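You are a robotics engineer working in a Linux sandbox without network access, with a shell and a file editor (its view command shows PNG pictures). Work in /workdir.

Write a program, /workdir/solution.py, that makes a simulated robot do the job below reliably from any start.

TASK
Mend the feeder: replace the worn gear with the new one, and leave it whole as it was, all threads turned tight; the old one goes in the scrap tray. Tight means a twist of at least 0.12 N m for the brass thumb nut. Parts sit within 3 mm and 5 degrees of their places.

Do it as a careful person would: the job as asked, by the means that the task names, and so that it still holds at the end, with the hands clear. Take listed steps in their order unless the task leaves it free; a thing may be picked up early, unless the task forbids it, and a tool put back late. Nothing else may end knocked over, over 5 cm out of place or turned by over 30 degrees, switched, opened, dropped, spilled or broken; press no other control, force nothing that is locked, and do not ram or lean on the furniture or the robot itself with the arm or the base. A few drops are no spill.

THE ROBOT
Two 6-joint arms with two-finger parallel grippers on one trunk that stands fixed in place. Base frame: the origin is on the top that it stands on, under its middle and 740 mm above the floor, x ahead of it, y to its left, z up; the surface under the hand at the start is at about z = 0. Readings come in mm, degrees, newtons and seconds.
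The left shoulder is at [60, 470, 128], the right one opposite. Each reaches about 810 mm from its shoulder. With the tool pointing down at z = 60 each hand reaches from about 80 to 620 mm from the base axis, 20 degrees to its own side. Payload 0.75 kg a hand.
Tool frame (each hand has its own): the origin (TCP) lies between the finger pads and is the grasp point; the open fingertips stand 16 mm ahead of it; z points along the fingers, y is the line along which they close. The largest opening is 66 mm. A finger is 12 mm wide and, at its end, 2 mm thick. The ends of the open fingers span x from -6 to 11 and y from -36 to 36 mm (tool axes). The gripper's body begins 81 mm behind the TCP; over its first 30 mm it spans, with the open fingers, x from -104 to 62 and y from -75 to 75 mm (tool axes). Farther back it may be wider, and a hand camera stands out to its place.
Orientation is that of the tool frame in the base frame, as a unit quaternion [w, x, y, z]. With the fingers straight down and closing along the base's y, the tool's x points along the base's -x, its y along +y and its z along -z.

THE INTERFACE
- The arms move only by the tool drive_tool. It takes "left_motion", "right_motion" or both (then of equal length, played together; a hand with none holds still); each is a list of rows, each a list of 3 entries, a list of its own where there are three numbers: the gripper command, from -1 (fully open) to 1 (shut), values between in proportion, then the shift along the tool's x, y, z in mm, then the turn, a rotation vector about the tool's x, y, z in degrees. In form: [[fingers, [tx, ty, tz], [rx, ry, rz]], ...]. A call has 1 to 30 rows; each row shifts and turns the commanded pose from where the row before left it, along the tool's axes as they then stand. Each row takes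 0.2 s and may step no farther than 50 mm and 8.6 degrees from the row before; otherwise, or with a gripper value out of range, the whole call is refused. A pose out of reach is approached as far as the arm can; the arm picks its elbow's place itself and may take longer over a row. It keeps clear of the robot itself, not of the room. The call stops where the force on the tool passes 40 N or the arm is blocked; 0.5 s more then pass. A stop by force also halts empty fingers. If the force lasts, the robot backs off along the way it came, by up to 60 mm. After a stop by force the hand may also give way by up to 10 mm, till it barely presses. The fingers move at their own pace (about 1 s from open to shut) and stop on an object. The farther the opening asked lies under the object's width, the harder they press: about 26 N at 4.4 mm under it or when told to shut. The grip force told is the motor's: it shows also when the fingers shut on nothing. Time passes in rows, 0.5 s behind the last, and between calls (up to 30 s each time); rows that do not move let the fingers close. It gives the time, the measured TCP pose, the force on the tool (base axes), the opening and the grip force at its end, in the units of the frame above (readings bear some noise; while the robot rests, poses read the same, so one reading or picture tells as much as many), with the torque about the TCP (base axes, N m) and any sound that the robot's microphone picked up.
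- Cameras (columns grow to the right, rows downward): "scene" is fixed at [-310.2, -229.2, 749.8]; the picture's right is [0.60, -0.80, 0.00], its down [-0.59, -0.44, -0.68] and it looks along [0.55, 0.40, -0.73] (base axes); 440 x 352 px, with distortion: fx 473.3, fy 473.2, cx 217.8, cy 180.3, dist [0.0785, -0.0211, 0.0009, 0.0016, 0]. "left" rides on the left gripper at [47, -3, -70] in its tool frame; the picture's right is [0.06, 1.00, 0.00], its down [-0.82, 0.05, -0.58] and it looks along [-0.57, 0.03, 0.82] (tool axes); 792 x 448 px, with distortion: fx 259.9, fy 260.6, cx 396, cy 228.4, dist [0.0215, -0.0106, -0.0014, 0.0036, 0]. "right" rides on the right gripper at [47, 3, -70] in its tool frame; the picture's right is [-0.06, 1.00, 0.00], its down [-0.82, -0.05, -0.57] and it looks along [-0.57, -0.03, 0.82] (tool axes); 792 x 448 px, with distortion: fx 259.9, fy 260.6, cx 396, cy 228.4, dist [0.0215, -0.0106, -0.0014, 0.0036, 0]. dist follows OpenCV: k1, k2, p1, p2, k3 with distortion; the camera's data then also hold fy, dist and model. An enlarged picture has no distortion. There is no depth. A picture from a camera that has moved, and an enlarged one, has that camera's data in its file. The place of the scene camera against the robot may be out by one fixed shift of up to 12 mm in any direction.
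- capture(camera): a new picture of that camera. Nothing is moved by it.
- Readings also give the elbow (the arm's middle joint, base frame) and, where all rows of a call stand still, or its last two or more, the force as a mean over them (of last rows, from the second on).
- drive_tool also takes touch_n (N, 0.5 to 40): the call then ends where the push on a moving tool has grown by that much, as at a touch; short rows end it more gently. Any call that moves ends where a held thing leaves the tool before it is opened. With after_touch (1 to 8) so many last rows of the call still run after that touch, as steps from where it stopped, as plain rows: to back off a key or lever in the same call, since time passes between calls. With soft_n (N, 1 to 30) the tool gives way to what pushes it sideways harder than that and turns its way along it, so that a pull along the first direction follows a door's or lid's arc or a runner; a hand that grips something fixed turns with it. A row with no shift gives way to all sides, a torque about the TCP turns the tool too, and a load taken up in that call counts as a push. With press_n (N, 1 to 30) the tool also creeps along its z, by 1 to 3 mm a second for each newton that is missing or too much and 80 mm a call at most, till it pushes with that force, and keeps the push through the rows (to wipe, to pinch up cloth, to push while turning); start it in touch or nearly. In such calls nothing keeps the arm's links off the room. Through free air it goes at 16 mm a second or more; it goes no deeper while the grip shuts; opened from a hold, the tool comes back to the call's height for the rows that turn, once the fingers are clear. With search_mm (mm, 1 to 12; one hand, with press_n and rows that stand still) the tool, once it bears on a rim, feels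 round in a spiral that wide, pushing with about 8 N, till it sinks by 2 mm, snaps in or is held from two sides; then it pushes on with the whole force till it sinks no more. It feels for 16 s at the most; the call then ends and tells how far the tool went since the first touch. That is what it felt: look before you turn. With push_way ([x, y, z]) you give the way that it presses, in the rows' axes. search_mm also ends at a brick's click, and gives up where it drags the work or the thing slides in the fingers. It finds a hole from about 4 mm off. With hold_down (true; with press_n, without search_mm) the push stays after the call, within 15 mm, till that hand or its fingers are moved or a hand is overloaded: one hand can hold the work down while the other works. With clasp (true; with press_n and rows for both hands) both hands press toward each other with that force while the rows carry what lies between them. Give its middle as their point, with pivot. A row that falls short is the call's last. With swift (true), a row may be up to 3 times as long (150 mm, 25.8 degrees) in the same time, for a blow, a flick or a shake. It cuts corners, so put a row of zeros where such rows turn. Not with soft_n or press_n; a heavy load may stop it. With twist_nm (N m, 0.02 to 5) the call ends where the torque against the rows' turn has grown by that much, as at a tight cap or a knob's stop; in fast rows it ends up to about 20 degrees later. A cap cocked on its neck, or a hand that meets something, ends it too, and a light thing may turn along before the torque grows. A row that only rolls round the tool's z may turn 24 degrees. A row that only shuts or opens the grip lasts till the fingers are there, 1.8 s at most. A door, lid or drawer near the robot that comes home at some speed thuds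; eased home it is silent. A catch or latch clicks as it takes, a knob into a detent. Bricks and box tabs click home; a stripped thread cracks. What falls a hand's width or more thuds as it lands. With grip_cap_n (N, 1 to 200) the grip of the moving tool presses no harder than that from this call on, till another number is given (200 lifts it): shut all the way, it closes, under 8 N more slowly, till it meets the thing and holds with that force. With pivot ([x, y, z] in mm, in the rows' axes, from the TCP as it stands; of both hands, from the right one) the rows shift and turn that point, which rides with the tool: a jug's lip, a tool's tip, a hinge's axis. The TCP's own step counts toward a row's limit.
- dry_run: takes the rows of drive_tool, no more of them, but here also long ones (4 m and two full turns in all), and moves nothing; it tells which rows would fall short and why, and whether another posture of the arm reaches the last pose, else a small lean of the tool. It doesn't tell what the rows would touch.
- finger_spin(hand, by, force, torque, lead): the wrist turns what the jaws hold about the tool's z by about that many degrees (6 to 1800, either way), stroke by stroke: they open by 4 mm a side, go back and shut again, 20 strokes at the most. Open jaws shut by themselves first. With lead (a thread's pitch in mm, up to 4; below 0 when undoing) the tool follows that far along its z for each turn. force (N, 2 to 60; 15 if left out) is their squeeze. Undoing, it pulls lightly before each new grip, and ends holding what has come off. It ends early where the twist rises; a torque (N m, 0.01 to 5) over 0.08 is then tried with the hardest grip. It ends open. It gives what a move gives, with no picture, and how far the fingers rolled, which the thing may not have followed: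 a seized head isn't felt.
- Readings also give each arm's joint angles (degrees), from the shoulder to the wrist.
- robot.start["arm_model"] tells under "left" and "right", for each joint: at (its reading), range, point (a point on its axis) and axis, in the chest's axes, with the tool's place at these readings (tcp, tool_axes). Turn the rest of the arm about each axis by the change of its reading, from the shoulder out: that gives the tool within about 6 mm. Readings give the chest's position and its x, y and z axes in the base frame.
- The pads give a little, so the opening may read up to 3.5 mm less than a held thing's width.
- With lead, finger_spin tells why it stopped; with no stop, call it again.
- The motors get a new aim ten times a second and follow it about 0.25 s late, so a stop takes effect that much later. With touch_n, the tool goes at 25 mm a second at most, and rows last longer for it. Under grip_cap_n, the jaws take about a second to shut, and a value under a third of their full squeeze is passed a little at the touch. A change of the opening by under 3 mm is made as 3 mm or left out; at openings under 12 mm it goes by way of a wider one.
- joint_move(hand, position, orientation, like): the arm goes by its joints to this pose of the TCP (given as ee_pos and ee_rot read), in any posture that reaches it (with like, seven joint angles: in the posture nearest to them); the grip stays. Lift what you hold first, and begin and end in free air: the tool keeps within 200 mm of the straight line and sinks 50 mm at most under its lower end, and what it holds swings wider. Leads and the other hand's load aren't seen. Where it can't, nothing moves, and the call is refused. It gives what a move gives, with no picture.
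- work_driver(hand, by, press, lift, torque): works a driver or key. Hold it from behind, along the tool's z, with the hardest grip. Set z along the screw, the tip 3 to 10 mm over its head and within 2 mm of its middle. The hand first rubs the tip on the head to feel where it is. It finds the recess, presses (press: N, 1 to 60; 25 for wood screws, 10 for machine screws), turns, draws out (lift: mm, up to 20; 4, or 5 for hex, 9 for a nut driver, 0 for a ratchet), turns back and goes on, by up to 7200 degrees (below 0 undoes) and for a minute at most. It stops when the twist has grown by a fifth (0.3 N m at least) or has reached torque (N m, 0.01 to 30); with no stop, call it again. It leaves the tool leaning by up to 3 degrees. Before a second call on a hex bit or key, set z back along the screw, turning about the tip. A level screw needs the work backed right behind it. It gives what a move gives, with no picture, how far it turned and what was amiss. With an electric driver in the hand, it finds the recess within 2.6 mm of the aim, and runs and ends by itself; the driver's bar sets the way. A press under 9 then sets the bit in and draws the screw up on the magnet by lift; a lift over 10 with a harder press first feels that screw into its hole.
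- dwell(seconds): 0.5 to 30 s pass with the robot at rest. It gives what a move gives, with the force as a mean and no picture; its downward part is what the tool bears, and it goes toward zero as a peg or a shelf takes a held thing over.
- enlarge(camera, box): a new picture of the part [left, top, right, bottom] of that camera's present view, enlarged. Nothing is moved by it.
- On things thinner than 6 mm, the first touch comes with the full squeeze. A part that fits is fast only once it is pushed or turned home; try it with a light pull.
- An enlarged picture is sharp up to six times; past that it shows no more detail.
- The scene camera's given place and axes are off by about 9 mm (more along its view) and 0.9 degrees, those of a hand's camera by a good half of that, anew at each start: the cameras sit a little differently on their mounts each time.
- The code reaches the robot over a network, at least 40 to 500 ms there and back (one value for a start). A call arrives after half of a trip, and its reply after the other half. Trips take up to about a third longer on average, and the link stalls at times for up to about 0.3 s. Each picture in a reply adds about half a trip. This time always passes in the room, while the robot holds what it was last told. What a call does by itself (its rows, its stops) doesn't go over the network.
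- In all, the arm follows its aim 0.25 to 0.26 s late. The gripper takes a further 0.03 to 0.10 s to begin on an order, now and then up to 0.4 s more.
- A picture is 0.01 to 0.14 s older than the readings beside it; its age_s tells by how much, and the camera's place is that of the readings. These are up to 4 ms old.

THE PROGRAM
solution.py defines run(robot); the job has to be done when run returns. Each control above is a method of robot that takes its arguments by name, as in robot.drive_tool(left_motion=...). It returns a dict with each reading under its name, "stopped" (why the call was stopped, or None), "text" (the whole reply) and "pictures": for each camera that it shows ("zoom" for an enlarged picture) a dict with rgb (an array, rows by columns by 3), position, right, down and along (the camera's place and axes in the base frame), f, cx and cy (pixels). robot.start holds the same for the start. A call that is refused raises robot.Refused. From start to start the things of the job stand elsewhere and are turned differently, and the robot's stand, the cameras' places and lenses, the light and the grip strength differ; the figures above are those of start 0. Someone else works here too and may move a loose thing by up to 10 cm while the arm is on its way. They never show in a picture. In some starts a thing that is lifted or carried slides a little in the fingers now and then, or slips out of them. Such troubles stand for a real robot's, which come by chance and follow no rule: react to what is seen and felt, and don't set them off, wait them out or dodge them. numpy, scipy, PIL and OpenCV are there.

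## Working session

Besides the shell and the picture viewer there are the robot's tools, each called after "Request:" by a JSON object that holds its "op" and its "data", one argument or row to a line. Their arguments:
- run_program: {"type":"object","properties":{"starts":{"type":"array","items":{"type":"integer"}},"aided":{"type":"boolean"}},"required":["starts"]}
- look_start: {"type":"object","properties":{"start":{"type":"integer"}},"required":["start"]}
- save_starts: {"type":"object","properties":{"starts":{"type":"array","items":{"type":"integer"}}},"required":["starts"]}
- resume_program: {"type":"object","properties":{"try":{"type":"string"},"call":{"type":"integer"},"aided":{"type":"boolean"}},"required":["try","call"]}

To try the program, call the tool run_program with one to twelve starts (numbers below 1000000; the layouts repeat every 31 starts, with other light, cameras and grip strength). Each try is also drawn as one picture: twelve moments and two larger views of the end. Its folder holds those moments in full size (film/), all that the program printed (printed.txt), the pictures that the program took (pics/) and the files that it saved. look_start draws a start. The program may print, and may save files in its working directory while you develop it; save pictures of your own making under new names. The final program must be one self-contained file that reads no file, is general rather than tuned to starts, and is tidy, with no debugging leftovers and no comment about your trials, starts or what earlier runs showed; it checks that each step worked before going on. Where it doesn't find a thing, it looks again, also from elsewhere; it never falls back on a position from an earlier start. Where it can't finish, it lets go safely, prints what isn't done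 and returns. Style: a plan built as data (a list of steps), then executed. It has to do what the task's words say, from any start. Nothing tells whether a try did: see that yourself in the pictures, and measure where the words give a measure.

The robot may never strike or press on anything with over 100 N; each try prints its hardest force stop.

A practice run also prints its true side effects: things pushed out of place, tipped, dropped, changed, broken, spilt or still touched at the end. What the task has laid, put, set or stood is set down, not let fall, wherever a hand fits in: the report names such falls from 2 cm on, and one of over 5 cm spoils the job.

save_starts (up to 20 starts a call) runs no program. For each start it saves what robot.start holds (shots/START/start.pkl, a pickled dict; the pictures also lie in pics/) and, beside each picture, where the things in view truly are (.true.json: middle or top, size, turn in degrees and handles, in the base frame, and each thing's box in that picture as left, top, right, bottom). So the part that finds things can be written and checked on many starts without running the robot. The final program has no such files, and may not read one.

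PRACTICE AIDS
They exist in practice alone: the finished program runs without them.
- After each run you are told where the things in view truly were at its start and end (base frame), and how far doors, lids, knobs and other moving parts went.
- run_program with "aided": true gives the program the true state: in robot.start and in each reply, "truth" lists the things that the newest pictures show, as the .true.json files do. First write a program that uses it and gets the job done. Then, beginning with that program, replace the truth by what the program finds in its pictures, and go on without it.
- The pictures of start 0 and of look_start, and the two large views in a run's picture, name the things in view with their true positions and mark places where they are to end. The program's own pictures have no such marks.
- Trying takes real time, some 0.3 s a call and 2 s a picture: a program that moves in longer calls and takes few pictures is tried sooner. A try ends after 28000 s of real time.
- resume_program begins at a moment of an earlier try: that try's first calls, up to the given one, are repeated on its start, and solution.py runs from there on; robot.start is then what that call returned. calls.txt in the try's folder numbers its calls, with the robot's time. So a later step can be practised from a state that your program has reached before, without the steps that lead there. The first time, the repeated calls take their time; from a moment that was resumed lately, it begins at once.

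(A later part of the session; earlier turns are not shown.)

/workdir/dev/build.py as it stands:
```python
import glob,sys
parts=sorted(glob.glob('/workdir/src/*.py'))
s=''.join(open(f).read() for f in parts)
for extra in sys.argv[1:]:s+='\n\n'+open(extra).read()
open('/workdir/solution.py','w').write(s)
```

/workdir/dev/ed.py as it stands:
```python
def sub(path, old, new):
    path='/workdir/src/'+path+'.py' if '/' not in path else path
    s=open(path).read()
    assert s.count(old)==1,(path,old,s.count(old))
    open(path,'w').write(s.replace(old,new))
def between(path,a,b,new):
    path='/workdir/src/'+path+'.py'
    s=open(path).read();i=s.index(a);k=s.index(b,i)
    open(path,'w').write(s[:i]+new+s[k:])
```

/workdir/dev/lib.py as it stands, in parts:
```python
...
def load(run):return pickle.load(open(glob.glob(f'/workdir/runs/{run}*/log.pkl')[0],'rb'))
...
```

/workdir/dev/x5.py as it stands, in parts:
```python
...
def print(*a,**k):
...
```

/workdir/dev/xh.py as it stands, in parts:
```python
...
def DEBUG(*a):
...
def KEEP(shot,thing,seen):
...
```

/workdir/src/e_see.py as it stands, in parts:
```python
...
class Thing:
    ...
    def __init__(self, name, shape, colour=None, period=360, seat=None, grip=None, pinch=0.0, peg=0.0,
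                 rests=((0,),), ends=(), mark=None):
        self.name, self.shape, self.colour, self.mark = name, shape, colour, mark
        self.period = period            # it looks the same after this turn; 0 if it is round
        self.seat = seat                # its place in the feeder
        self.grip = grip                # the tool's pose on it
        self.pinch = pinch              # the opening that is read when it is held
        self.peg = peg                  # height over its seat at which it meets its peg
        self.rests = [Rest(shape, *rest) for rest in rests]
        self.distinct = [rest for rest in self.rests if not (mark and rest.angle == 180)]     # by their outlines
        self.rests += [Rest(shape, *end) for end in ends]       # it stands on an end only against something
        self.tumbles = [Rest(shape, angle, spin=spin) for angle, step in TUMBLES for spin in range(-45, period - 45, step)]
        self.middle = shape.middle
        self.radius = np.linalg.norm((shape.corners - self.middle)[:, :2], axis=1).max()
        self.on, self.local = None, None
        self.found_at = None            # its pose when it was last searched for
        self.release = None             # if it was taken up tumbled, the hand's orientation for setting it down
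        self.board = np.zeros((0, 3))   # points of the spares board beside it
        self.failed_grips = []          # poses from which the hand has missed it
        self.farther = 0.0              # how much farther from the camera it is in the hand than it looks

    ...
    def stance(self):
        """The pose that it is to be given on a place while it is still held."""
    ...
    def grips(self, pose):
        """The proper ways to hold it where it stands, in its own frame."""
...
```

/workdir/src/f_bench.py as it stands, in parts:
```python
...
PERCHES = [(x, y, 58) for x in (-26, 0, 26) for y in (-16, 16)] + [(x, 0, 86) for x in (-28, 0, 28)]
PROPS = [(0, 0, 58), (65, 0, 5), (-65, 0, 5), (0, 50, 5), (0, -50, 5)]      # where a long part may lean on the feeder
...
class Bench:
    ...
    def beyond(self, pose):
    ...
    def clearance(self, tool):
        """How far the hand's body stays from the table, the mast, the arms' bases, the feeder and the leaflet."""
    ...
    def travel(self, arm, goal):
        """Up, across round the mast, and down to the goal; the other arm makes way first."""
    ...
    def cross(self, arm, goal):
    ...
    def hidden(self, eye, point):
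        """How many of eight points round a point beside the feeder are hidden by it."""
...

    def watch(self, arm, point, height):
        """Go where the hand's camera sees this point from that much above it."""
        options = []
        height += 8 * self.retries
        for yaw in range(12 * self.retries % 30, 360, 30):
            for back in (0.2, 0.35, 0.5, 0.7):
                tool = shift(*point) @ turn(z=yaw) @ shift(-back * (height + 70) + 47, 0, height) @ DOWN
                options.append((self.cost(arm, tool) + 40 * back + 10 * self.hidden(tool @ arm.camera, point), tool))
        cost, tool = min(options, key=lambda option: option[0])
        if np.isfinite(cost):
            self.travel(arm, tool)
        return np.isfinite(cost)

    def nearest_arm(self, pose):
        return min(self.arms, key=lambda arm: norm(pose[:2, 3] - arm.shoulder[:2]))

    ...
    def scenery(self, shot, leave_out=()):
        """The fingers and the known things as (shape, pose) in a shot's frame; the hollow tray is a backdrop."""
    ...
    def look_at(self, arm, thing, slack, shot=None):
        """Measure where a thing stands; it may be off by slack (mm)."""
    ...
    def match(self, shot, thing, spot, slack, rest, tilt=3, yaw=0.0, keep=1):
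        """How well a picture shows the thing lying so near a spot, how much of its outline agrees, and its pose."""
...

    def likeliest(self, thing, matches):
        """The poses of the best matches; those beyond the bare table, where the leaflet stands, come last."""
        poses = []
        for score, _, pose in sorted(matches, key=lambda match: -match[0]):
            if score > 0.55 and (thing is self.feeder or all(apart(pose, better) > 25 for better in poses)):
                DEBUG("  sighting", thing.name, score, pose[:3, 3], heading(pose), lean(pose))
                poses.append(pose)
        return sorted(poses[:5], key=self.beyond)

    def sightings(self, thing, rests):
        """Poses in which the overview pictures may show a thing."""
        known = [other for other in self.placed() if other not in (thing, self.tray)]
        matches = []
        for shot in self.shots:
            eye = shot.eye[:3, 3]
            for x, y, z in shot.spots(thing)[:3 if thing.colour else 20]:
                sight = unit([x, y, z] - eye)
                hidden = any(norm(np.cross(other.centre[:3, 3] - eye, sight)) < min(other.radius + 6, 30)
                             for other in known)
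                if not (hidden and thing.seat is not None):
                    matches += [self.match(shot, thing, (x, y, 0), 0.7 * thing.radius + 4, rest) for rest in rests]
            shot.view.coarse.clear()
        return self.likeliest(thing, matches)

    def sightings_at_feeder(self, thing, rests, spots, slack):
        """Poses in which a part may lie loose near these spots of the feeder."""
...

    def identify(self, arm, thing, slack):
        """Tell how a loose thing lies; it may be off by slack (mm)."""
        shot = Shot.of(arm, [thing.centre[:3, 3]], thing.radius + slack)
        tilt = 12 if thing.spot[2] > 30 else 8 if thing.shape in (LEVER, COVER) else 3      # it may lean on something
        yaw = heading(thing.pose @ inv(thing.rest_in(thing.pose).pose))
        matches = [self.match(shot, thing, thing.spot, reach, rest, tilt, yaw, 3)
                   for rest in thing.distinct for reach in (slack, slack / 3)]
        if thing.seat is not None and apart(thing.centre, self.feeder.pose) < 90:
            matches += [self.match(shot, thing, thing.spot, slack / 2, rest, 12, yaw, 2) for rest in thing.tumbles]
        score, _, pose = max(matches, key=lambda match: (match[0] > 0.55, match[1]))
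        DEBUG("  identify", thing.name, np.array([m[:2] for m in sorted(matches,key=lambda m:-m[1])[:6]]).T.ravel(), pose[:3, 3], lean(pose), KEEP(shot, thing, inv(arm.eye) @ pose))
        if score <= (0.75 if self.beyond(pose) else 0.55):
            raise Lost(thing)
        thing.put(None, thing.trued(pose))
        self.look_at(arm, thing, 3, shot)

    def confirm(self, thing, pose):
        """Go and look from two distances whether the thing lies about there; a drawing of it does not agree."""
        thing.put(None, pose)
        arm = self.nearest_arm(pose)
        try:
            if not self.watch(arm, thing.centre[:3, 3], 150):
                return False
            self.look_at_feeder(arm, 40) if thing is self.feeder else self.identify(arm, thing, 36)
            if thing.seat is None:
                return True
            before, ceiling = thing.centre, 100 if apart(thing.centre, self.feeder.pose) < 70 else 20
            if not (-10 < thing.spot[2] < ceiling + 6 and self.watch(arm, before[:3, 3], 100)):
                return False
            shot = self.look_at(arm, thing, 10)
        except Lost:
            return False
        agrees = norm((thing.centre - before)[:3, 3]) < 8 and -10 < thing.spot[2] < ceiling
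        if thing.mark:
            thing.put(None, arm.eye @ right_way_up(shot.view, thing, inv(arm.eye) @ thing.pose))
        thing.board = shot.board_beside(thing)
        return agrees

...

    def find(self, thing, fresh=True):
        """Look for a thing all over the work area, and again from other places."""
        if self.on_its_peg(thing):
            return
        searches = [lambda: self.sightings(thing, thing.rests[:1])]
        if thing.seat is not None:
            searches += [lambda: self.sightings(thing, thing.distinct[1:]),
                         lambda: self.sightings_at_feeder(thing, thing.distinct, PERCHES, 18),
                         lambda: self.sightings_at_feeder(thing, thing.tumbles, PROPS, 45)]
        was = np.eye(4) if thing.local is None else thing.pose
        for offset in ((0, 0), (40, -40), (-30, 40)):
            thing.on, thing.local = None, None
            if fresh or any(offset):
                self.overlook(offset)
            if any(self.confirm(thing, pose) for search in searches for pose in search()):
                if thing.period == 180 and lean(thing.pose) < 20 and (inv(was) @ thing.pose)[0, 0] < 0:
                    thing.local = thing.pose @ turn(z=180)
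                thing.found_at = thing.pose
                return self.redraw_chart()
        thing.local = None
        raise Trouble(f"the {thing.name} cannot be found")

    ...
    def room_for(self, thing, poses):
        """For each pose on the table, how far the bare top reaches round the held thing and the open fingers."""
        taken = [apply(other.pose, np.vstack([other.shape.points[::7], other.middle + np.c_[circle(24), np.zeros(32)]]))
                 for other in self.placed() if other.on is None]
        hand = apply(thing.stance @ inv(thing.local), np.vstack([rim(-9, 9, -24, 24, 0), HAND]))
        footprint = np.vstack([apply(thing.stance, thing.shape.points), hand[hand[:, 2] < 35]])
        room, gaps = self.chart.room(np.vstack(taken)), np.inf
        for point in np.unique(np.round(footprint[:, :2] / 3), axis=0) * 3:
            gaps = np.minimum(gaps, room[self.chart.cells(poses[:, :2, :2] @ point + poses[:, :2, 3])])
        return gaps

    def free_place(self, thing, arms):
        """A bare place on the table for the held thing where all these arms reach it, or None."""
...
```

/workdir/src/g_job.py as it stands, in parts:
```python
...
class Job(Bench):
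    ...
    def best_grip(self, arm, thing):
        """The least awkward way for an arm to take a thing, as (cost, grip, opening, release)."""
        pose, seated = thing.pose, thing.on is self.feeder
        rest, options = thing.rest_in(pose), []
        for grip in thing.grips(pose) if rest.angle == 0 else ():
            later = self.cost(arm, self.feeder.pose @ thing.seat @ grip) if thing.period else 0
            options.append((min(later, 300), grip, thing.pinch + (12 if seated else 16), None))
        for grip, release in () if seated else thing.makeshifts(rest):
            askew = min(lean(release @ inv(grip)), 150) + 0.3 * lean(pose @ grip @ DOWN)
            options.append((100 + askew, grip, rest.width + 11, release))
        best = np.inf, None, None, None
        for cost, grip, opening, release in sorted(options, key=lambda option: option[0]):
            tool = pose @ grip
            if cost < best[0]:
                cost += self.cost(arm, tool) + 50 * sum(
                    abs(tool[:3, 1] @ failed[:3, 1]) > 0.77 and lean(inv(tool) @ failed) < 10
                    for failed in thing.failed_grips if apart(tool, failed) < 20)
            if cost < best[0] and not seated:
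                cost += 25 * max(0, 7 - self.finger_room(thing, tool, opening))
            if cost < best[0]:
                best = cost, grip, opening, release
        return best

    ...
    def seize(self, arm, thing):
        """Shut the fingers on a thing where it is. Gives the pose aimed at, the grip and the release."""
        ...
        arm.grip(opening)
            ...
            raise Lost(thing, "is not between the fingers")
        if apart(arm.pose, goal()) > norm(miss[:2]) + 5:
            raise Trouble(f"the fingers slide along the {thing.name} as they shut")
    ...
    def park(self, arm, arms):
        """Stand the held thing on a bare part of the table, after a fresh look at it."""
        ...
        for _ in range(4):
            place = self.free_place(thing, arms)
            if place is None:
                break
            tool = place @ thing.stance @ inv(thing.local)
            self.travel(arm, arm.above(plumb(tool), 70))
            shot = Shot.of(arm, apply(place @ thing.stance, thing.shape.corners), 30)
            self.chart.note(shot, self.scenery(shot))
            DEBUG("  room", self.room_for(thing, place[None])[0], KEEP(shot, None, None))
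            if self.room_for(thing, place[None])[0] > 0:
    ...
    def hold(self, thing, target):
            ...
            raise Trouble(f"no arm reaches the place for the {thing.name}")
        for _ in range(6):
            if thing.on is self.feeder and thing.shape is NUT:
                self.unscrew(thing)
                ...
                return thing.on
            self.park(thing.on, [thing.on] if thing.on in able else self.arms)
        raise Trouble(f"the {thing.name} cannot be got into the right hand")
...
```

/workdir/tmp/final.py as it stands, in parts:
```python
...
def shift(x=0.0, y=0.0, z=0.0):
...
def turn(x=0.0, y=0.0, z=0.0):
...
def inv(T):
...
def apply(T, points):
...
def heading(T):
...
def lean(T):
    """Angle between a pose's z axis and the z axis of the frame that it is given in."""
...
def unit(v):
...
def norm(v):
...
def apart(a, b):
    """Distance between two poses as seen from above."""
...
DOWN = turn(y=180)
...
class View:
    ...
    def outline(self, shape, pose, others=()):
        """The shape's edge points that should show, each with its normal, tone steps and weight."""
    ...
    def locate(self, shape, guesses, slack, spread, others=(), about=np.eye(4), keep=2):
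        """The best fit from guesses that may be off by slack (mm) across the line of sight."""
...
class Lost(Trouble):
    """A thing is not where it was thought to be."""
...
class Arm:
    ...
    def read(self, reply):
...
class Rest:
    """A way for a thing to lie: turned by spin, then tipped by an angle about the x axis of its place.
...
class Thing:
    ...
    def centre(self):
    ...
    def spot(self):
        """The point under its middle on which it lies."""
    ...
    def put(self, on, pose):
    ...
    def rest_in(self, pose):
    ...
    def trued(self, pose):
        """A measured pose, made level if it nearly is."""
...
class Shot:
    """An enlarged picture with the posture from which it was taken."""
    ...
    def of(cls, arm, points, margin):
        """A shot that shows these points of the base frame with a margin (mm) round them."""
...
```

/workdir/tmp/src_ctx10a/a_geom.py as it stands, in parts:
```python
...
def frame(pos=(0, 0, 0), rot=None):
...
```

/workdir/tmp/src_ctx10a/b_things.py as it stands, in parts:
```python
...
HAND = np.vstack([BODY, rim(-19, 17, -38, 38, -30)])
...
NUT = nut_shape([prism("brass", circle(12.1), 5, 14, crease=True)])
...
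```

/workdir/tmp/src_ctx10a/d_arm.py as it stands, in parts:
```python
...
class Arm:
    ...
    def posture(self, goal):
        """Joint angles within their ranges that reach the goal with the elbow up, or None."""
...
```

View /workdir/tmp/m.png

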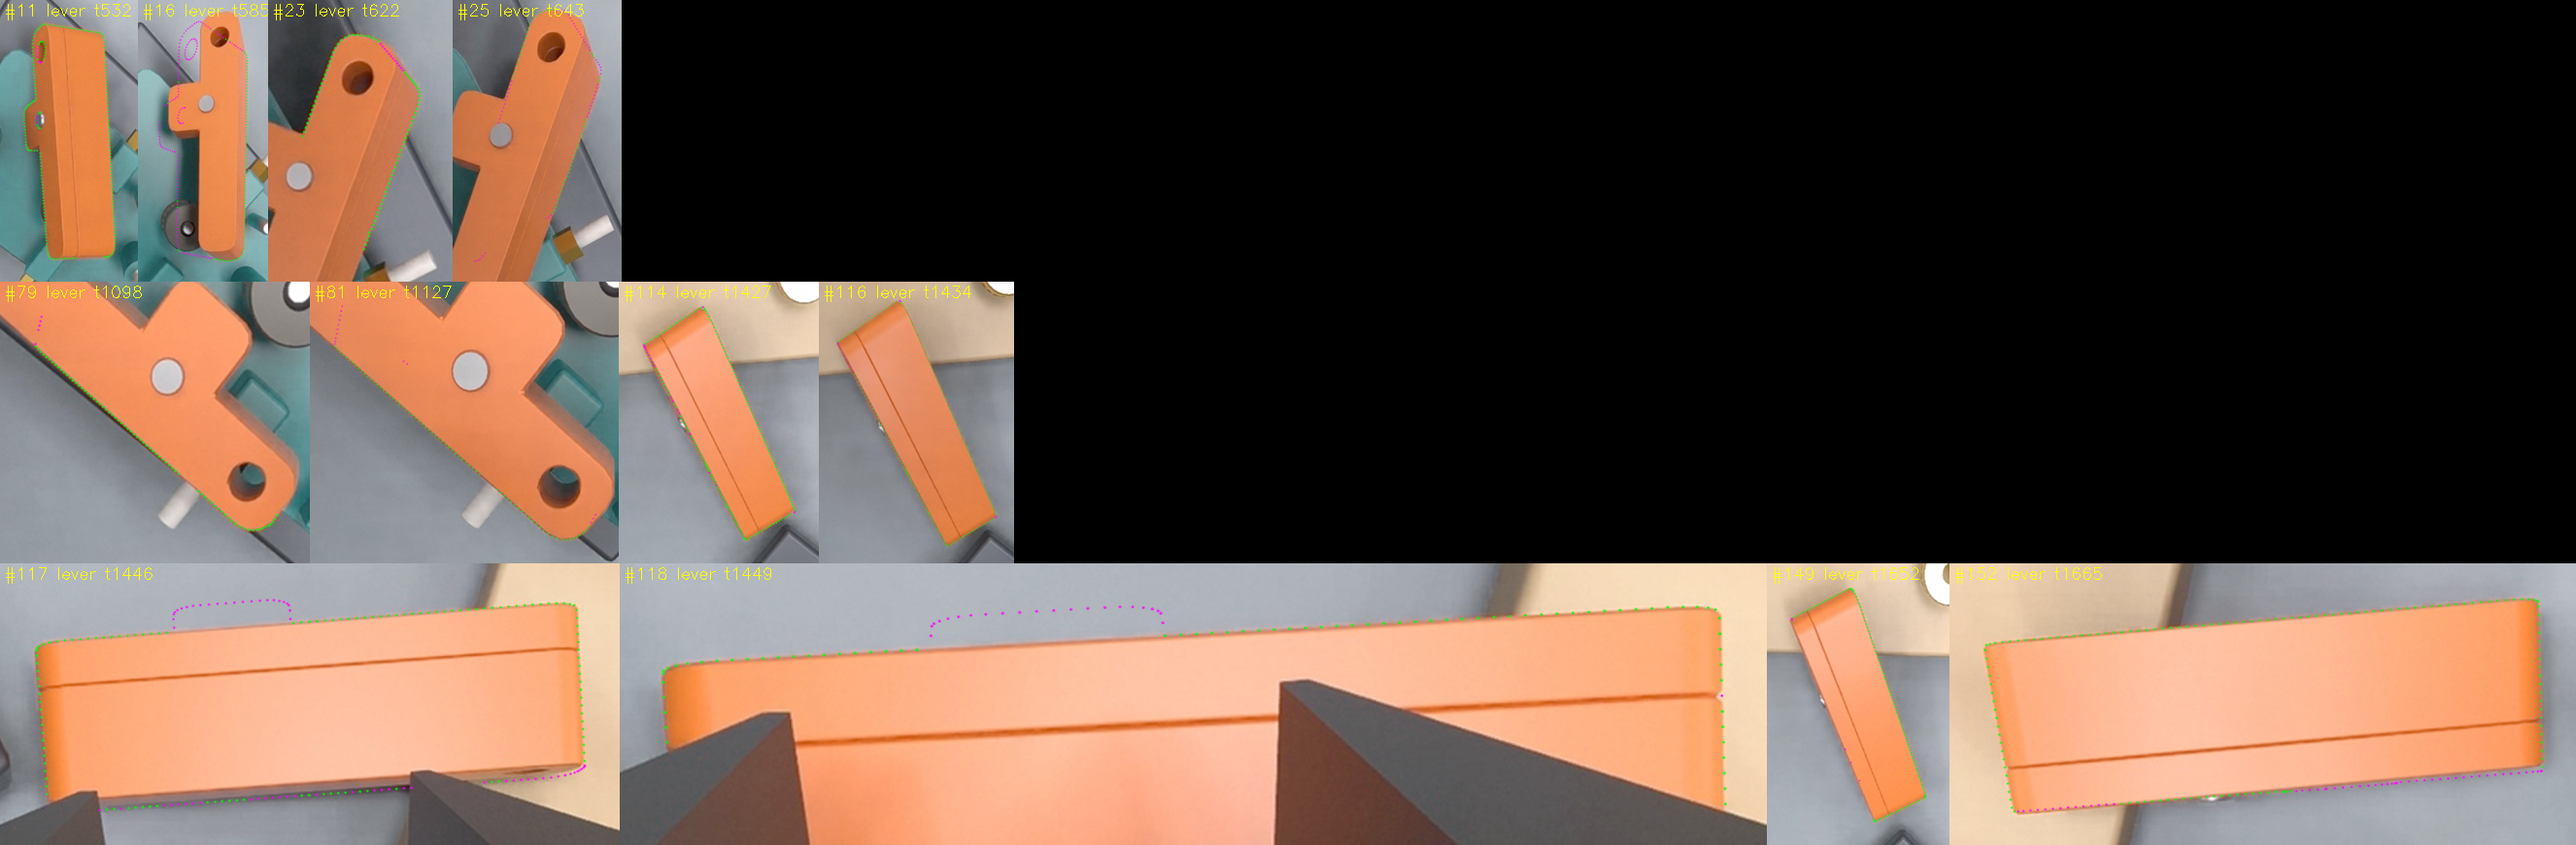

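```bash
cd /workdir && for f in $(grep -l -E "rest (57|90|124|180) " runs/*/debug.txt); do grep -H -A12 -E "grip cost.*rest (57|90|124|180) " $f | grep -E "grip cost|take|opening|Trouble" | sed 's/runs\///;s/\/debug.txt.//' | cut -c1-120 | awk '/grip cost/{printf "\n%s", $0; next}{$1="";printf " |%s", $0}'; done | grep -E "lever|cover" | cut -c1-220; echo; grep -E " t57[3-9]" runs/048_start90/trace.txt | cut -c1-200
```

```text
035_start3869   grip cost 255.77 slant 16.00 rest 180 to 132.00 room 8.68 | take cover [ 0.13 -0. 0.13 -0.26 0.04 -0.01] -4.10 | opening 28.80
036_start3871   grip cost 255.77 slant 16.00 rest 180 to 132.00 room 8.68 | take cover [ 0.22 0.21 0.78 -0.51 -0.39 -0.28] -0.10 | opening 28.80 | !! Trouble: the cover is not to be seen.
036_start31172   grip cost 175.43 slant 34.00 rest 124 to 38.00 room 30.56 | !! Trouble: the cover is not to be seen.
036_start31526   grip cost 464.25 slant 37.16 rest 124 to 42.00 room -2.87 | !! Trouble: the cover is not to be seen.
036_start31759   grip cost 537.81 slant 37.16 rest 124 to 42.00 room 41.72 | !! Trouble: the cover is not to be seen.
037_start3871   grip cost 255.77 slant 16.00 rest 180 to 132.00 room 8.68 | take cover [-0.14 -0.38 1.16 -0.39 -0.19 -0.15] 0.10 | opening 28.80
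037_start3915   grip cost 154.56 slant 34.00 rest 124 to 38.00 room 84.48 | take cover [-0.15 -0.12 1.45 -0.49 -0.1 0.01] -4.90 | opening 5.00
045_start851708   grip cost 154.40 slant 0.00 rest 90 to 32.00 room 115.24 | !! Trouble: the lever is not to be seen.
045_start852358   grip cost 228.34 slant 0.00 rest 180 to 128.00 room 57.05 | take lever [-0.16 0.62 1.37 -0.07 -0.01 -0.14] 4.40 | opening 11.20
045_start852413   grip cost 125.84 slant 16.00 rest 90 to 18.00 room 264.52 | take lever [-0.48 -0.29 1.34 -0.12 0.23 0.36] 5.00 | opening 12.60
048_start90557   grip cost 205.18 slant 13.86 rest 57 to 2.04 room 3.06 | take lever [ 0.28 -0.24 -0.16 0.28 -0.3 0.04] -0.20 | opening 11.20
048_start901437   grip cost 226.15 slant 40.78 rest 90 to 78.00 room 11.60 | take lever [ 0.74 0.33 0.81 0.3 -0.08 0.24] 2.20 | opening 0.00
048_start901508   grip cost 267.46 slant 24.62 rest 90 to 48.00 room 5.02 | take lever [-0.48 -0.21 0.32 0.15 0.5 0. ] 7.80 | opening 0.00
048_start901570   grip cost 261.62 slant 30.65 rest 90 to 14.00 room 3.57 | take lever [-2.18 -1.32 -4.26 -0.92 0.27 0.56] 28.40
048_start901593   grip cost 196.22 slant 11.57 rest 90 to 44.00 room 7.07 | take lever [-0.1 -0.74 0.44 0.21 0.3 -0.32] -0.60 | opening 0.00
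048_start901657   grip cost 160.95 slant 8.94 rest 90 to 18.00 room 7.58 | take lever [ 0.49 -0.63 -0.22 0.2 -0.23 -0.09] -4.30 | opening 0.00
048_start901721   grip cost 229.54 slant 11.84 rest 90 to 32.00 room 9.19 | take lever [ 0.25 -0.24 0.64 -0.01 0.73 -0.14] -2.90 | opening 0.00

58 t574.0 r n2 g-0.03 [0.1, -1.0, -0.2, 0.1, 0.0, -0.4] p[137.1, -39.7, 96.3] q[74.0, 15.9, 95.6, 14.4, 64.5, -9.0] F[-2.0, -7.1, -0.2] T[0.1, -0.01, -0.1] w33.8/0 
59 t575.2 r n1 g1.00 [0.0, 0.0, 0.0, 0.0, 0.0, 0.0] p[131.8, -38.2, 96.8] q[74.6, 15.9, 95.5, 14.7, 64.5, -9.0] F[-4.2, -5.7, 0.2] T[0.21, -0.06, -0.06] w11.2/33 
60 t576.1 l n1 g-1.00 [0.0, 0.0, 0.0, 0.0, 0.0, 0.0] p[191.4, 404.8, 300.5] q[25.5, -36.5, 107.9, 0.6, 110.7, 25.5] F[0.6, -0.8, 0.0] T[0.01, 0.02, 0.03] w65.9/0 
61 t577.6 r n1 g0.42 [0.0, 0.0, 0.0, 0.0, 0.0, 0.0] p[131.9, -38.0, 96.9] q[74.6, 15.9, 95.5, 14.7, 64.4, -9.0] F[1.8, 4.2, 1.4] T[-0.19, 0.1, 0.03] w19.2/0 
```

```bash
cd /workdir && PYTHONPATH=dev python3 - <<'EOF'
from ed import *
sub('e_see','''        self.tumbles = [Rest(shape, angle, spin=spin) for angle, step in TUMBLES for spin in range(-45, period - 45, step)]
''','''        self.tumbles = [Rest(shape, angle, spin=spin - 45)
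                        for angle, step in TUMBLES for spin in range(0, period, step) if ends]
''')
sub('e_see','''        self.rests += [Rest(shape, *end) for end in ends]       # it stands on an end only against something
''','''        self.rests += [Rest(shape, *end) for end in ends]       # a long part may lean on something, at any angle
''')
between('f_bench','''    def watch(self, arm, point, height):''','''    def nearest_arm(''','''    def watch(self, arm, point, height, side=(0, 0, 0)):
        """Go where the hand's camera sees this point from that much above it, and aslant if a side is given."""
        options = []
        height += 8 * self.retries
        for yaw in range(12 * self.retries % 30, 360, 30):
            for back in (0.2, 0.35, 0.5, 0.7):
                tool = shift(*point) @ turn(z=yaw) @ shift(-back * (height + 70) + 47, 0, height) @ DOWN
                eye = tool @ arm.camera
                poor = 40 * back + 10 * self.hidden(eye, point) - 120 * unit(eye[:3, 3] - point) @ side
                options.append((self.cost(arm, tool) + poor, tool))
        cost, tool = min(options, key=lambda option: option[0])
        if np.isfinite(cost):
            self.travel(arm, tool)
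        return np.isfinite(cost)

''')
between('f_bench','''    def likeliest(self, thing, matches):''','''    def sightings(self''','''    def likeliest(self, thing, matches):
        """The best matches as (score, pose); those beyond the bare table, where the leaflet stands, come last."""
        best = []
        for score, _, pose in sorted(matches, key=lambda match: -match[0]):
            if score > 0.55 and (thing is self.feeder or all(apart(pose, better) > 25 for _, better in best)):
                DEBUG("  sighting", thing.name, score, pose[:3, 3], heading(pose), lean(pose))
                best.append((score, pose))
        return sorted(best[:5], key=lambda sighting: self.beyond(sighting[1]))

''')
between('f_bench','''    def identify(self, arm, thing, slack):''','''    def confirm(self''','''    def candidates(self, thing):
        """Poses in which a thing may lie. Near the feeder it is easily mistaken, so the likeliest is waited for."""
        searches = [lambda: self.sightings(thing, thing.rests[:1])]
        if thing.seat is not None:
            searches += [lambda: self.sightings(thing, thing.distinct[1:]),
                         lambda: self.sightings_at_feeder(thing, thing.distinct, PERCHES, 18),
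                         lambda: self.sightings_at_feeder(thing, thing.tumbles, PROPS, 45)]
        doubtful = []
        for score, pose in (sighting for search in searches for sighting in search()):
            if thing.seat is not None and score < 0.9 and apart(pose @ shift(*thing.middle), self.feeder.pose) < 100:
                doubtful.append((score, pose))
            else:
                yield pose
        yield from (pose for _, pose in sorted(doubtful, key=lambda sighting: -sighting[0]))

    def support(self, shot, thing, pose):
        """How much of the outline of a thing in about this pose a picture bears out."""
        others, about = self.scenery(shot, [thing]), inv(pose) @ shift(*apply(pose, thing.middle))
        seen, share, _ = shot.view.locate(thing.shape, [inv(shot.eye) @ pose], 15, [5, 5, 5, 3, 3, 3], others, about)
        return (2 * share - 1) * shot.view.outline(thing.shape, seen, others)[3].sum()

    def cross_check(self, arm, thing, rivals):
        """A long part may have one outline in several poses. Of these matches, the one that fits from both sides."""
        across = unit(np.cross(thing.pose[:3, np.ptp(thing.shape.corners, axis=0).argmax()], [0, 0, 1]))
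        shots = [Shot.of(arm, [thing.centre[:3, 3]], thing.radius + 20)
                 for side in (across, -across) if self.watch(arm, thing.centre[:3, 3], 130, side)]
        totals = [length + sum(self.support(shot, thing, pose) for shot in shots) for _, length, pose in rivals]
        _, length, pose = rivals[np.argmax(totals)]
        DEBUG("  cross", np.array(sorted([(round(t), round(r[1]), round(lean(r[2]))) for t, r in zip(totals, rivals)])[::-1][:8]).ravel(), len(rivals), [KEEP(shot, thing, inv(shot.eye) @ pose) for shot in shots])
        if max(totals) < (1 + 0.25 * len(shots)) * length:
            raise Lost(thing)
        return pose

    def identify(self, arm, thing, slack):
        """Tell how a loose thing lies; it may be off by slack (mm)."""
        shot = Shot.of(arm, [thing.centre[:3, 3]], thing.radius + slack)
        tilt = 12 if thing.spot[2] > 30 else 8 if thing.tumbles else 3      # it may lean on something
        yaw = heading(thing.pose @ inv(thing.rest_in(thing.pose).pose))
        matches = [self.match(shot, thing, thing.spot, reach, rest, tilt, yaw, 3)
                   for rest in thing.distinct for reach in (slack, slack / 3)]
        matches += [self.match(shot, thing, thing.spot, slack / 2, rest, 12, yaw, 2) for rest in thing.tumbles]
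        score, length, pose = max(matches, key=lambda match: (match[0] > 0.55, match[1]))
        DEBUG("  identify", thing.name, np.array([m[:2] for m in sorted(matches,key=lambda m:-m[1])[:6]]).T.ravel(), pose[:3, 3], lean(pose), KEEP(shot, thing, inv(arm.eye) @ pose))
        if score <= (0.75 if self.beyond(pose) else 0.55):
            raise Lost(thing)
        thing.put(None, thing.trued(pose))
        self.look_at(arm, thing, 3, shot)
        if thing.tumbles:
            rivals = [match for match in matches if match[0] > 0.55 and match[1] > 0.6 * length]
            thing.put(None, thing.trued(self.cross_check(arm, thing, rivals)))

''')
between('f_bench','''        searches = [lambda: self.sightings(thing, thing.rests[:1])]
        if thing.seat is not None:
            searches += [lambda: self.sightings(thing, thing.distinct[1:]),
                         lambda: self.sightings_at_feeder(thing, thing.distinct, PERCHES, 18),
                         lambda: self.sightings_at_feeder(thing, thing.tumbles, PROPS, 45)]
        was =''','''        was =''','') if 0 else None
s=open('src/f_bench.py').read()
a=s.index('        searches = [',s.index('def find(self'));b=s.index('        was = np.eye(4) if thing.local')
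s=s[:a]+s[b:]
s=s.replace('for search in searches for pose in search()):','for pose in self.candidates(thing)):')
open('src/f_bench.py','w').write(s)
sub('g_job','''        if apart(arm.pose, goal()) > norm(miss[:2]) + 5:''','''        if release is None and apart(arm.pose, goal()) > 7:''')
EOF
sed -n '/def find(self/,/def redraw/p' src/f_bench.py; python3 dev/build.py dev/xh.py dev/x11.py; python3 dev/final.py; python3 dev/lint.py tmp/final.py; grep "== step" runs/048_start90/debug.txt
```

```text
    def find(self, thing, fresh=True):
        """Look for a thing all over the work area, and again from other places."""
        if self.on_its_peg(thing):
            return
        was = np.eye(4) if thing.local is None else thing.pose
        for offset in ((0, 0), (40, -40), (-30, 40)):
            thing.on, thing.local = None, None
            if fresh or any(offset):
                self.overlook(offset)
            if any(self.confirm(thing, pose) for pose in self.candidates(thing)):
                if thing.period == 180 and lean(thing.pose) < 20 and (inv(was) @ thing.pose)[0, 0] < 0:
                    thing.local = thing.pose @ turn(z=180)
                thing.found_at = thing.pose
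                return self.redraw_chart()
        thing.local = None
        raise Trouble(f"the {thing.name} cannot be found")

    def redraw_chart(self):
undefined names []
unused defs []
unused names ['_']
attrs set, never read []
attrs unknown ['Refused', 'drive_tool', 'enlarge']
long []
456 == step 7 set_aside ('lever',) call 1
831 == step 7 set_aside ('lever',) call 161
988 == step 7 set_aside ('lever',) call 238
1367 == step 7 set_aside ('lever',) call 351
1437 == step 7 set_aside ('lever',) call 388
```

```bash
cd /workdir && head -3 runs/048_start90/calls.txt; grep -n dwell runs/048_start90/calls.txt
```

```text
1 1.6 s dwell
2 2.5 s drive_tool
3 5.0 s drive_tool
1:1 1.6 s dwell
21:21 35.8 s dwell
52:52 136.2 s dwell
150:150 280.9 s dwell
163:163 302.0 s dwell
225:225 402.1 s dwell
238:238 419.9 s dwell
264:264 453.6 s dwell
265:265 455.9 s dwell
425:425 830.9 s dwell
502:502 987.5 s dwell
615:615 1367.4 s dwell
652:652 1437.0 s dwell
```

Request:
{"op": "resume_program", "data": {
  "try": "048_start90",
  "call": 652,
  "aided": true
}}

```text
start 90: the program ran to its end; ended at 1700 s after 120 calls; force stops 0; side effects: feeder lever is still touched; picture: runs/049_start90/film.png
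truly, at the start (base frame, mm): filament feeder middle [135.0, -25.0, 46.0], turned 126.0 degrees; idler lever middle [134.0, -8.0, 68.0], turned 126.0 degrees; feeder cover middle [135.0, -25.0, 89.0], turned 126.0 degrees; brass thumb nut middle [156.0, -54.0, 93.0], turned 126.0 degrees; brass thumb nut middle [115.0, 3.0, 93.0], turned 126.0 degrees; scrap tray top [16.0, 193.0, 4.0], turned 77.0 degrees; spares board middle [126.0, -229.0, 8.0], turned 74.0 degrees; scrap tray middle [16.0, 193.0, 11.0], turned 77.0 degrees
truly, at the end (base frame, mm): filament feeder middle [136.0, -27.0, 46.0], turned 122.0 degrees; new gear middle [102.0, -168.0, 16.0], turned -164.0 degrees; idler lever middle [124.0, -90.0, 276.0], turned -89.0 degrees; brass thumb nut middle [48.0, -121.0, 7.0], turned -18.0 degrees; brass thumb nut middle [195.0, 89.0, 7.0], turned -67.0 degrees; worn gear middle [136.0, -26.0, 65.0], turned 126.0 degrees; scrap tray top [16.0, 193.0, 4.0], turned 77.0 degrees; spares board middle [126.0, -229.0, 8.0], turned 74.0 degrees; scrap tray middle [16.0, 193.0, 11.0], turned 77.0 degrees
resume /workdir/runs/048_start90/state.pkl 7 0.10000000000000853
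Trouble: the lever is not to be seen.
Trouble: there is no free place for the lever.
Trouble: there is no free place for the lever.
Trouble: there is no free place for the lever.
Trouble: there is no free place for the lever.
Trouble: there is no free place for the lever.
cannot drop
```

```bash
cd /workdir && grep -v -E "overview|lower|settle|route" runs/049_start90/debug.txt | cut -c1-235; cat dev/room.py | head -30
```

```text
1440 == step 7 set_aside ('lever',) call 1
1440   grip cost 226.15 slant 40.78 rest 90 to 78.00 room 11.60
1448   lever 25 0.15 [  0.7  -15.67   5.99  11.78   2.23  -1.55] at [ 144.3  -125.07   10.42] #0
1485   sighting lever 0.89 [ 161.41 -128.94   -2.55] -95.89 0.40
1485   sighting lever 0.79 [  87.87 -120.9    -0.82] 83.70 1.00
1491   identify lever [  0.97   0.97   0.88   0.7    0.69   0.66 186.23 186.23 149.37  84.8   74.31  47.75] [ 156.3  -126.49   19.84] 179.28 #7
1491   lever 3 0.95 [-0.12 -0.16 -0.19 -0.15  0.37 -0.09] at [ 156.35 -126.47   19.7 ] #8
1527   cross [576 186 179 576 186 179 528 149 179] 3 ['#9', '#10']
1534   lever 10 0.95 [ 0.01 -1.06 -0.92 -0.14  0.27 -0.06] at [ 155.47 -126.25   20.43] #11
1534   grip cost 240.38 slant 16.00 rest 180 to 132.00 room 16.78
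1543   lever 25 0.99 [ 0.67 -0.41 -0.89  0.17  0.05 -0.33] at [ 155.13 -125.54   21.32] #12
1547   lever 6 0.99 [0.01 0.22 1.23 0.38 0.04 0.18] at [ 155.34 -125.55   20.1 ] #13
1553   take lever [-0.21  0.89  0.71  0.48  0.06  0.05] -3.10
1554   opening 10.80
1557   place lever inf False
1590   place lever inf False
1618   place lever inf False
1646   place lever inf False
1674   place lever inf False
from sight import *
L=load(sys.argv[1]);ims=[]
tint={h:np.median([FS(e).table_tint() for e in L[:8] if e['tag']=='overview' and e['h']==h],0) for h in('left','right')}
TH={t.name:t for t in make_things()}
for i in sys.argv[2:]:
    e=L[int(i)];sh=FS(e);sh.arm.table_tint=tint[e['h']];c=Chart();c.bare[:]=True
    th=[(sh.fingers,inv(e['cam']))]+[(TH[n].shape,T) for n,T in e['things'].items()]
    c.note(sh,th);bad=~c.bare;c.bare[:]=False;c.note(sh,th)
    im=(255*(sh.view.rgb/255.)**0.75).astype(np.uint8)[:,:,::-1].copy()
    for m,col in((bad,(0,0,255)),(c.bare,(0,255,0))):
        for p in sh.view.project(apply(inv(sh.eye),c.points[m])):cv2.circle(im,tuple(p.round().astype(int)),2,col,-1)
    ims.append(im)
sheet(ims,2,400)
```

```bash
cd /workdir && cat > dev/off.py <<'EOF'
from lib import *
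def DEBUG(*a):print(*a)
class FakeRobot:
    class Refused(Exception):pass
def job_of(run,step=None):
    S=pickle.load(open(f'/workdir/runs/{run}/state.pkl','rb'));r=FakeRobot();r.start=S['start'];job=Job(r)
    st=S['steps'][max(S['steps']) if step is None else step]['job']
    who=lambda n:None if n is None else job.things.get(n) or job.arms[n=='right']
    for a,d in zip(job.arms,st['arms']):d.pop('limits',0);vars(a).update(d);a.held=who(a.held)
    for n,(on,l) in st['things'].items():job.things[n].on=who(on);job.things[n].local=l
    job.chart.bare=st['bare'];job.chart.low=st.get('above',st['bare']).copy();job.feeder.found_at=st.get('found',job.feeder.local)
    return job
EOF
cat > dev/t20.py <<'EOF'
from off import *
job=job_of('049_start90');t=job.things['lever'];arm=job.arms[1]
im=np.dstack([job.chart.bare*200,job.chart.low*200,job.chart.bare*200]).astype(np.uint8)[::-1,::-1]
cv2.imwrite('/workdir/tmp/m.png',cv2.resize(im,None,fx=4,fy=4,interpolation=0))
for rest in t.rests[1:]:
  for g,rel in rest.grips[::2]:
    t.on=arm;t.local=inv(g);t.release=rel;arm.held=t
    print(rest.angle,round(lean(rel@DOWN)),end=' ');t0=time.time();job.free_place(t,[arm])
EOF
cd dev; python3 t20.py
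```

```text
57 49   place lever inf False
57 47   place lever inf False
57 47   place lever inf False
57 47   place lever inf False
57 47   place lever inf False
90 43   place lever 81.08201816075372 (array([   0., -288.]), np.float64(0.0))
90 46   place lever 79.30005384174464 (array([   0., -276.]), np.float64(0.0))
90 44   place lever 94.78323918124778 (array([-24., -96.]), np.float64(-90.00000000000001))
90 58   place lever inf False
90 56   place lever inf False
180 50   place lever inf False
180 52   place lever inf False
180 49   place lever inf False
180 50   place lever inf False
180 50   place lever inf False
90 45   place lever inf False
90 54   place lever 38.65577141352068 (array([ 180., -132.]), np.float64(89.99999999999999))
90 60   place lever 34.06867424768823 (array([ 240., -108.]), np.float64(89.99999999999999))
90 75   place lever 88.81875353278765 (array([   0., -144.]), np.float64(-59.999999999999986))
90 64   place lever inf False
90 52   place lever inf False
90 45   place lever inf False
90 54   place lever 52.72449996728284 (array([ 180., -120.]), np.float64(89.99999999999999))
90 60   place lever 36.51354063691806 (array([240., -96.]), np.float64(89.99999999999999))
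90 75   place lever 99.6622117839608 (array([   0., -156.]), np.float64(-59.999999999999986))
90 64   place lever 92.27028340704896 (array([   0., -156.]), np.float64(-59.999999999999986))
90 52   place lever inf False
```

View /workdir/tmp/m.png

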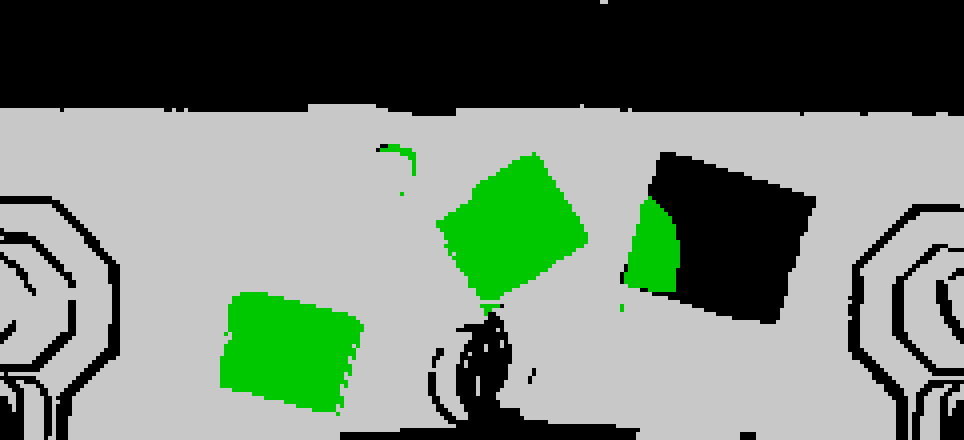

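```bash
cd /workdir/dev && cat > t21.py <<'EOF'
from off import *
job=job_of('049_start90');t=job.things['lever']
for arm in job.arms:
 for rest,k in((t.rests[1],2),(t.rests[3],2),(t.rests[3],1),(t.rests[2],0),(t.rests[2],8)):
    g,rel=rest.grips[k];t.on=arm;t.local=inv(g);t.release=rel;arm.held=t
    grid=[p for p in job.chart.points[::3,::3].reshape(-1,3) if 190<norm(p[:2]-arm.shoulder[:2])<545]
    poses=np.array([frame(p,turn(z=y)[:3,:3]) for y in range(0,360,30) for p in grid])
    gaps=job.room_for(t,poses);ok=poses[gaps>5]
    tools=[p@t.stance@inv(t.local) for p in ok]
    cl=np.array([job.clearance(T) for T in tools]);po=np.array([arm.posture(T) is not None for T in tools]);up=np.array([arm.posture(shift(z=max(0,140-T[2,3]))@T) is not None for T in tools])
    print(arm.side,rest.angle,'room',len(ok),'clear',(cl>5).sum(),'posture',po.sum(),'up',up.sum(),'clear&post',((cl>5)&po).sum(),'all',((cl>5)&po&up).sum())
    pts=apply(t.stance@inv(t.local),HAND);print('   low hand',pts[pts[:,2]<35].min(0),pts[pts[:,2]<35].max(0),'far',np.abs(pts[:,:2]).max())
EOF
python3 t21.py
```

```text
left 57 room 770 clear 565 posture 561 up 726 clear&post 431 all 417
   low hand [-18.3   46.79  12.76] [ 51.7  126.6   31.29] far 186.3557395664232
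left 180 room 635 clear 415 posture 483 up 606 clear&post 326 all 324
   low hand [-46.3   49.29  10.86] [ 23.7  127.86  34.59] far 197.00381136449678
left 180 room 624 clear 450 posture 472 up 583 clear&post 339 all 333
   low hand [-70.85  43.89  11.69] [ -3.56 132.69  33.94] far 190.93020033620604
left 90 room 727 clear 596 posture 603 up 696 clear&post 488 all 488
   low hand [-16.   137.25  17.14] [ 34.   147.37  26.58] far 178.0639779147423
left 90 room 818 clear 473 posture 557 up 726 clear&post 284 all 281
   low hand [-29.    48.18  13.8 ] [ 47.   115.62  34.33] far 199.17696767086485
right 57 room 26 clear 21 posture 2 up 3 clear&post 0 all 0
   low hand [-18.3   46.79  12.76] [ 51.7  126.6   31.29] far 186.3557395664232
right 180 room 11 clear 11 posture 0 up 0 clear&post 0 all 0
   low hand [-46.3   49.29  10.86] [ 23.7  127.86  34.59] far 197.00381136449678
right 180 room 13 clear 13 posture 0 up 0 clear&post 0 all 0
   low hand [-70.85  43.89  11.69] [ -3.56 132.69  33.94] far 190.93020033620604
right 90 room 45 clear 22 posture 20 up 12 clear&post 2 all 2
   low hand [-16.   137.25  17.14] [ 34.   147.37  26.58] far 178.0639779147423
right 90 room 15 clear 14 posture 1 up 1 clear&post 0 all 0
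   low hand [-29.    48.18  13.8 ] [ 47.   115.62  34.33] far 199.17696767086485
```

```bash
cd /workdir && PYTHONPATH=dev python3 - <<'EOF'
from ed import *
sub('e_see','''        self.board = np.zeros''','''        self.cramped = None             # the arm that has had no room to tip it back
        self.board = np.zeros''')
sub('g_job','''            options.append((100 + askew, grip''','''            options.append((100 + askew + 400 * (arm is thing.cramped), grip''')
sub('g_job','''            place = self.free_place(thing, arms)
            if place is None:
                break
''','''            place = self.free_place(thing, arms)
            if place is None and thing.release is not None:     # leave it, as it lies, for the other arm to tip back
                hands = [rest.pose @ inv(thing.local) for rest in thing.stable]
                thing.release, thing.cramped = min(hands, key=lambda hand: lean(hand @ DOWN)), arm
                place = self.free_place(thing, arms := self.arms)
            if place is None:
                break
''')
sub('e_see','''        self.rests = [Rest(shape, *rest) for rest in rests]
        self.distinct = [rest for rest in self.rests if not (mark and rest.angle == 180)]     # by their outlines
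        self.rests += [Rest(shape, *end) for end in ends]       # a long part may lean on something, at any angle
''','''        self.stable = [Rest(shape, *rest) for rest in rests]
        self.distinct = [rest for rest in self.stable if not (mark and rest.angle == 180)]    # by their outlines
        self.rests = self.stable + [Rest(shape, *end) for end in ends]      # a long part may lean on something
''')
sub('g_job','''            self.park(thing.on, [thing.on] if thing.on in able else self.arms)''','''            self.park(thing.on, self.arms if thing.release is None else [thing.on])''')
sub('g_job','''        for _ in range(6):
            if thing.on is self.feeder and thing.shape is NUT:''','''        for _ in range(7):
            if thing.on is self.feeder and thing.shape is NUT:''')
sub('f_bench','''hand[hand[:, 2] < 35]])''','''hand[hand[:, 2] < 30]])''')
EOF
python3 dev/build.py dev/xh.py dev/x11.py; python3 --version
```

```text
Python 3.13.15
```

Request:
{"op": "resume_program", "data": {
  "try": "048_start90",
  "call": 652,
  "aided": true
}}

```text
start 90: the program ran to its end; ended at 4336 s after 1028 calls; force stops 0; side effects: feeder lever on the floor; picture: runs/050_start90/film.png
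truly, at the start (base frame, mm): filament feeder middle [135.0, -25.0, 46.0], turned 126.0 degrees; idler lever middle [134.0, -8.0, 68.0], turned 126.0 degrees; feeder cover middle [135.0, -25.0, 89.0], turned 126.0 degrees; brass thumb nut middle [156.0, -54.0, 93.0], turned 126.0 degrees; brass thumb nut middle [115.0, 3.0, 93.0], turned 126.0 degrees; scrap tray top [16.0, 193.0, 4.0], turned 77.0 degrees; spares board middle [126.0, -229.0, 8.0], turned 74.0 degrees; scrap tray middle [16.0, 193.0, 11.0], turned 77.0 degrees
truly, at the end (base frame, mm): filament feeder middle [136.0, -27.0, 46.0], turned 122.0 degrees; idler lever middle [52.0, -47.0, -730.0], turned 89.0 degrees; brass thumb nut middle [48.0, -121.0, 7.0], turned -18.0 degrees; brass thumb nut middle [195.0, 89.0, 7.0], turned -66.0 degrees; worn gear middle [136.0, -27.0, 65.0], turned 127.0 degrees; scrap tray top [16.0, 193.0, 4.0], turned 77.0 degrees; spares board middle [126.0, -229.0, 8.0], turned 74.0 degrees; scrap tray middle [16.0, 193.0, 11.0], turned 77.0 degrees; feeder leaflet middle [-218.0, 125.0, 133.0], turned 94.0 degrees
resume /workdir/runs/048_start90/state.pkl 7 0.10000000000000853
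Trouble: the lever is not to be seen.
Trouble: the lever slipped out of the fingers.
Trouble: the lever was dropped.
round 0 ok cpu 28 s 80
Trouble: the lever was dropped.
round 1 ok cpu 90 s 230
Trouble: the lever was dropped.
round 2 ok cpu 31 s 83
Trouble: a place is out of the right arm's reach.
Trouble: the lever was dropped.
Trouble: the lever slipped out of the fingers.
Trouble: the lever cannot be found.
Trouble: the lever cannot be found.
Trouble: the lever cannot be found.
Trouble: the lever cannot be found.
round 3 FAILED cpu 1773 s 1096
```

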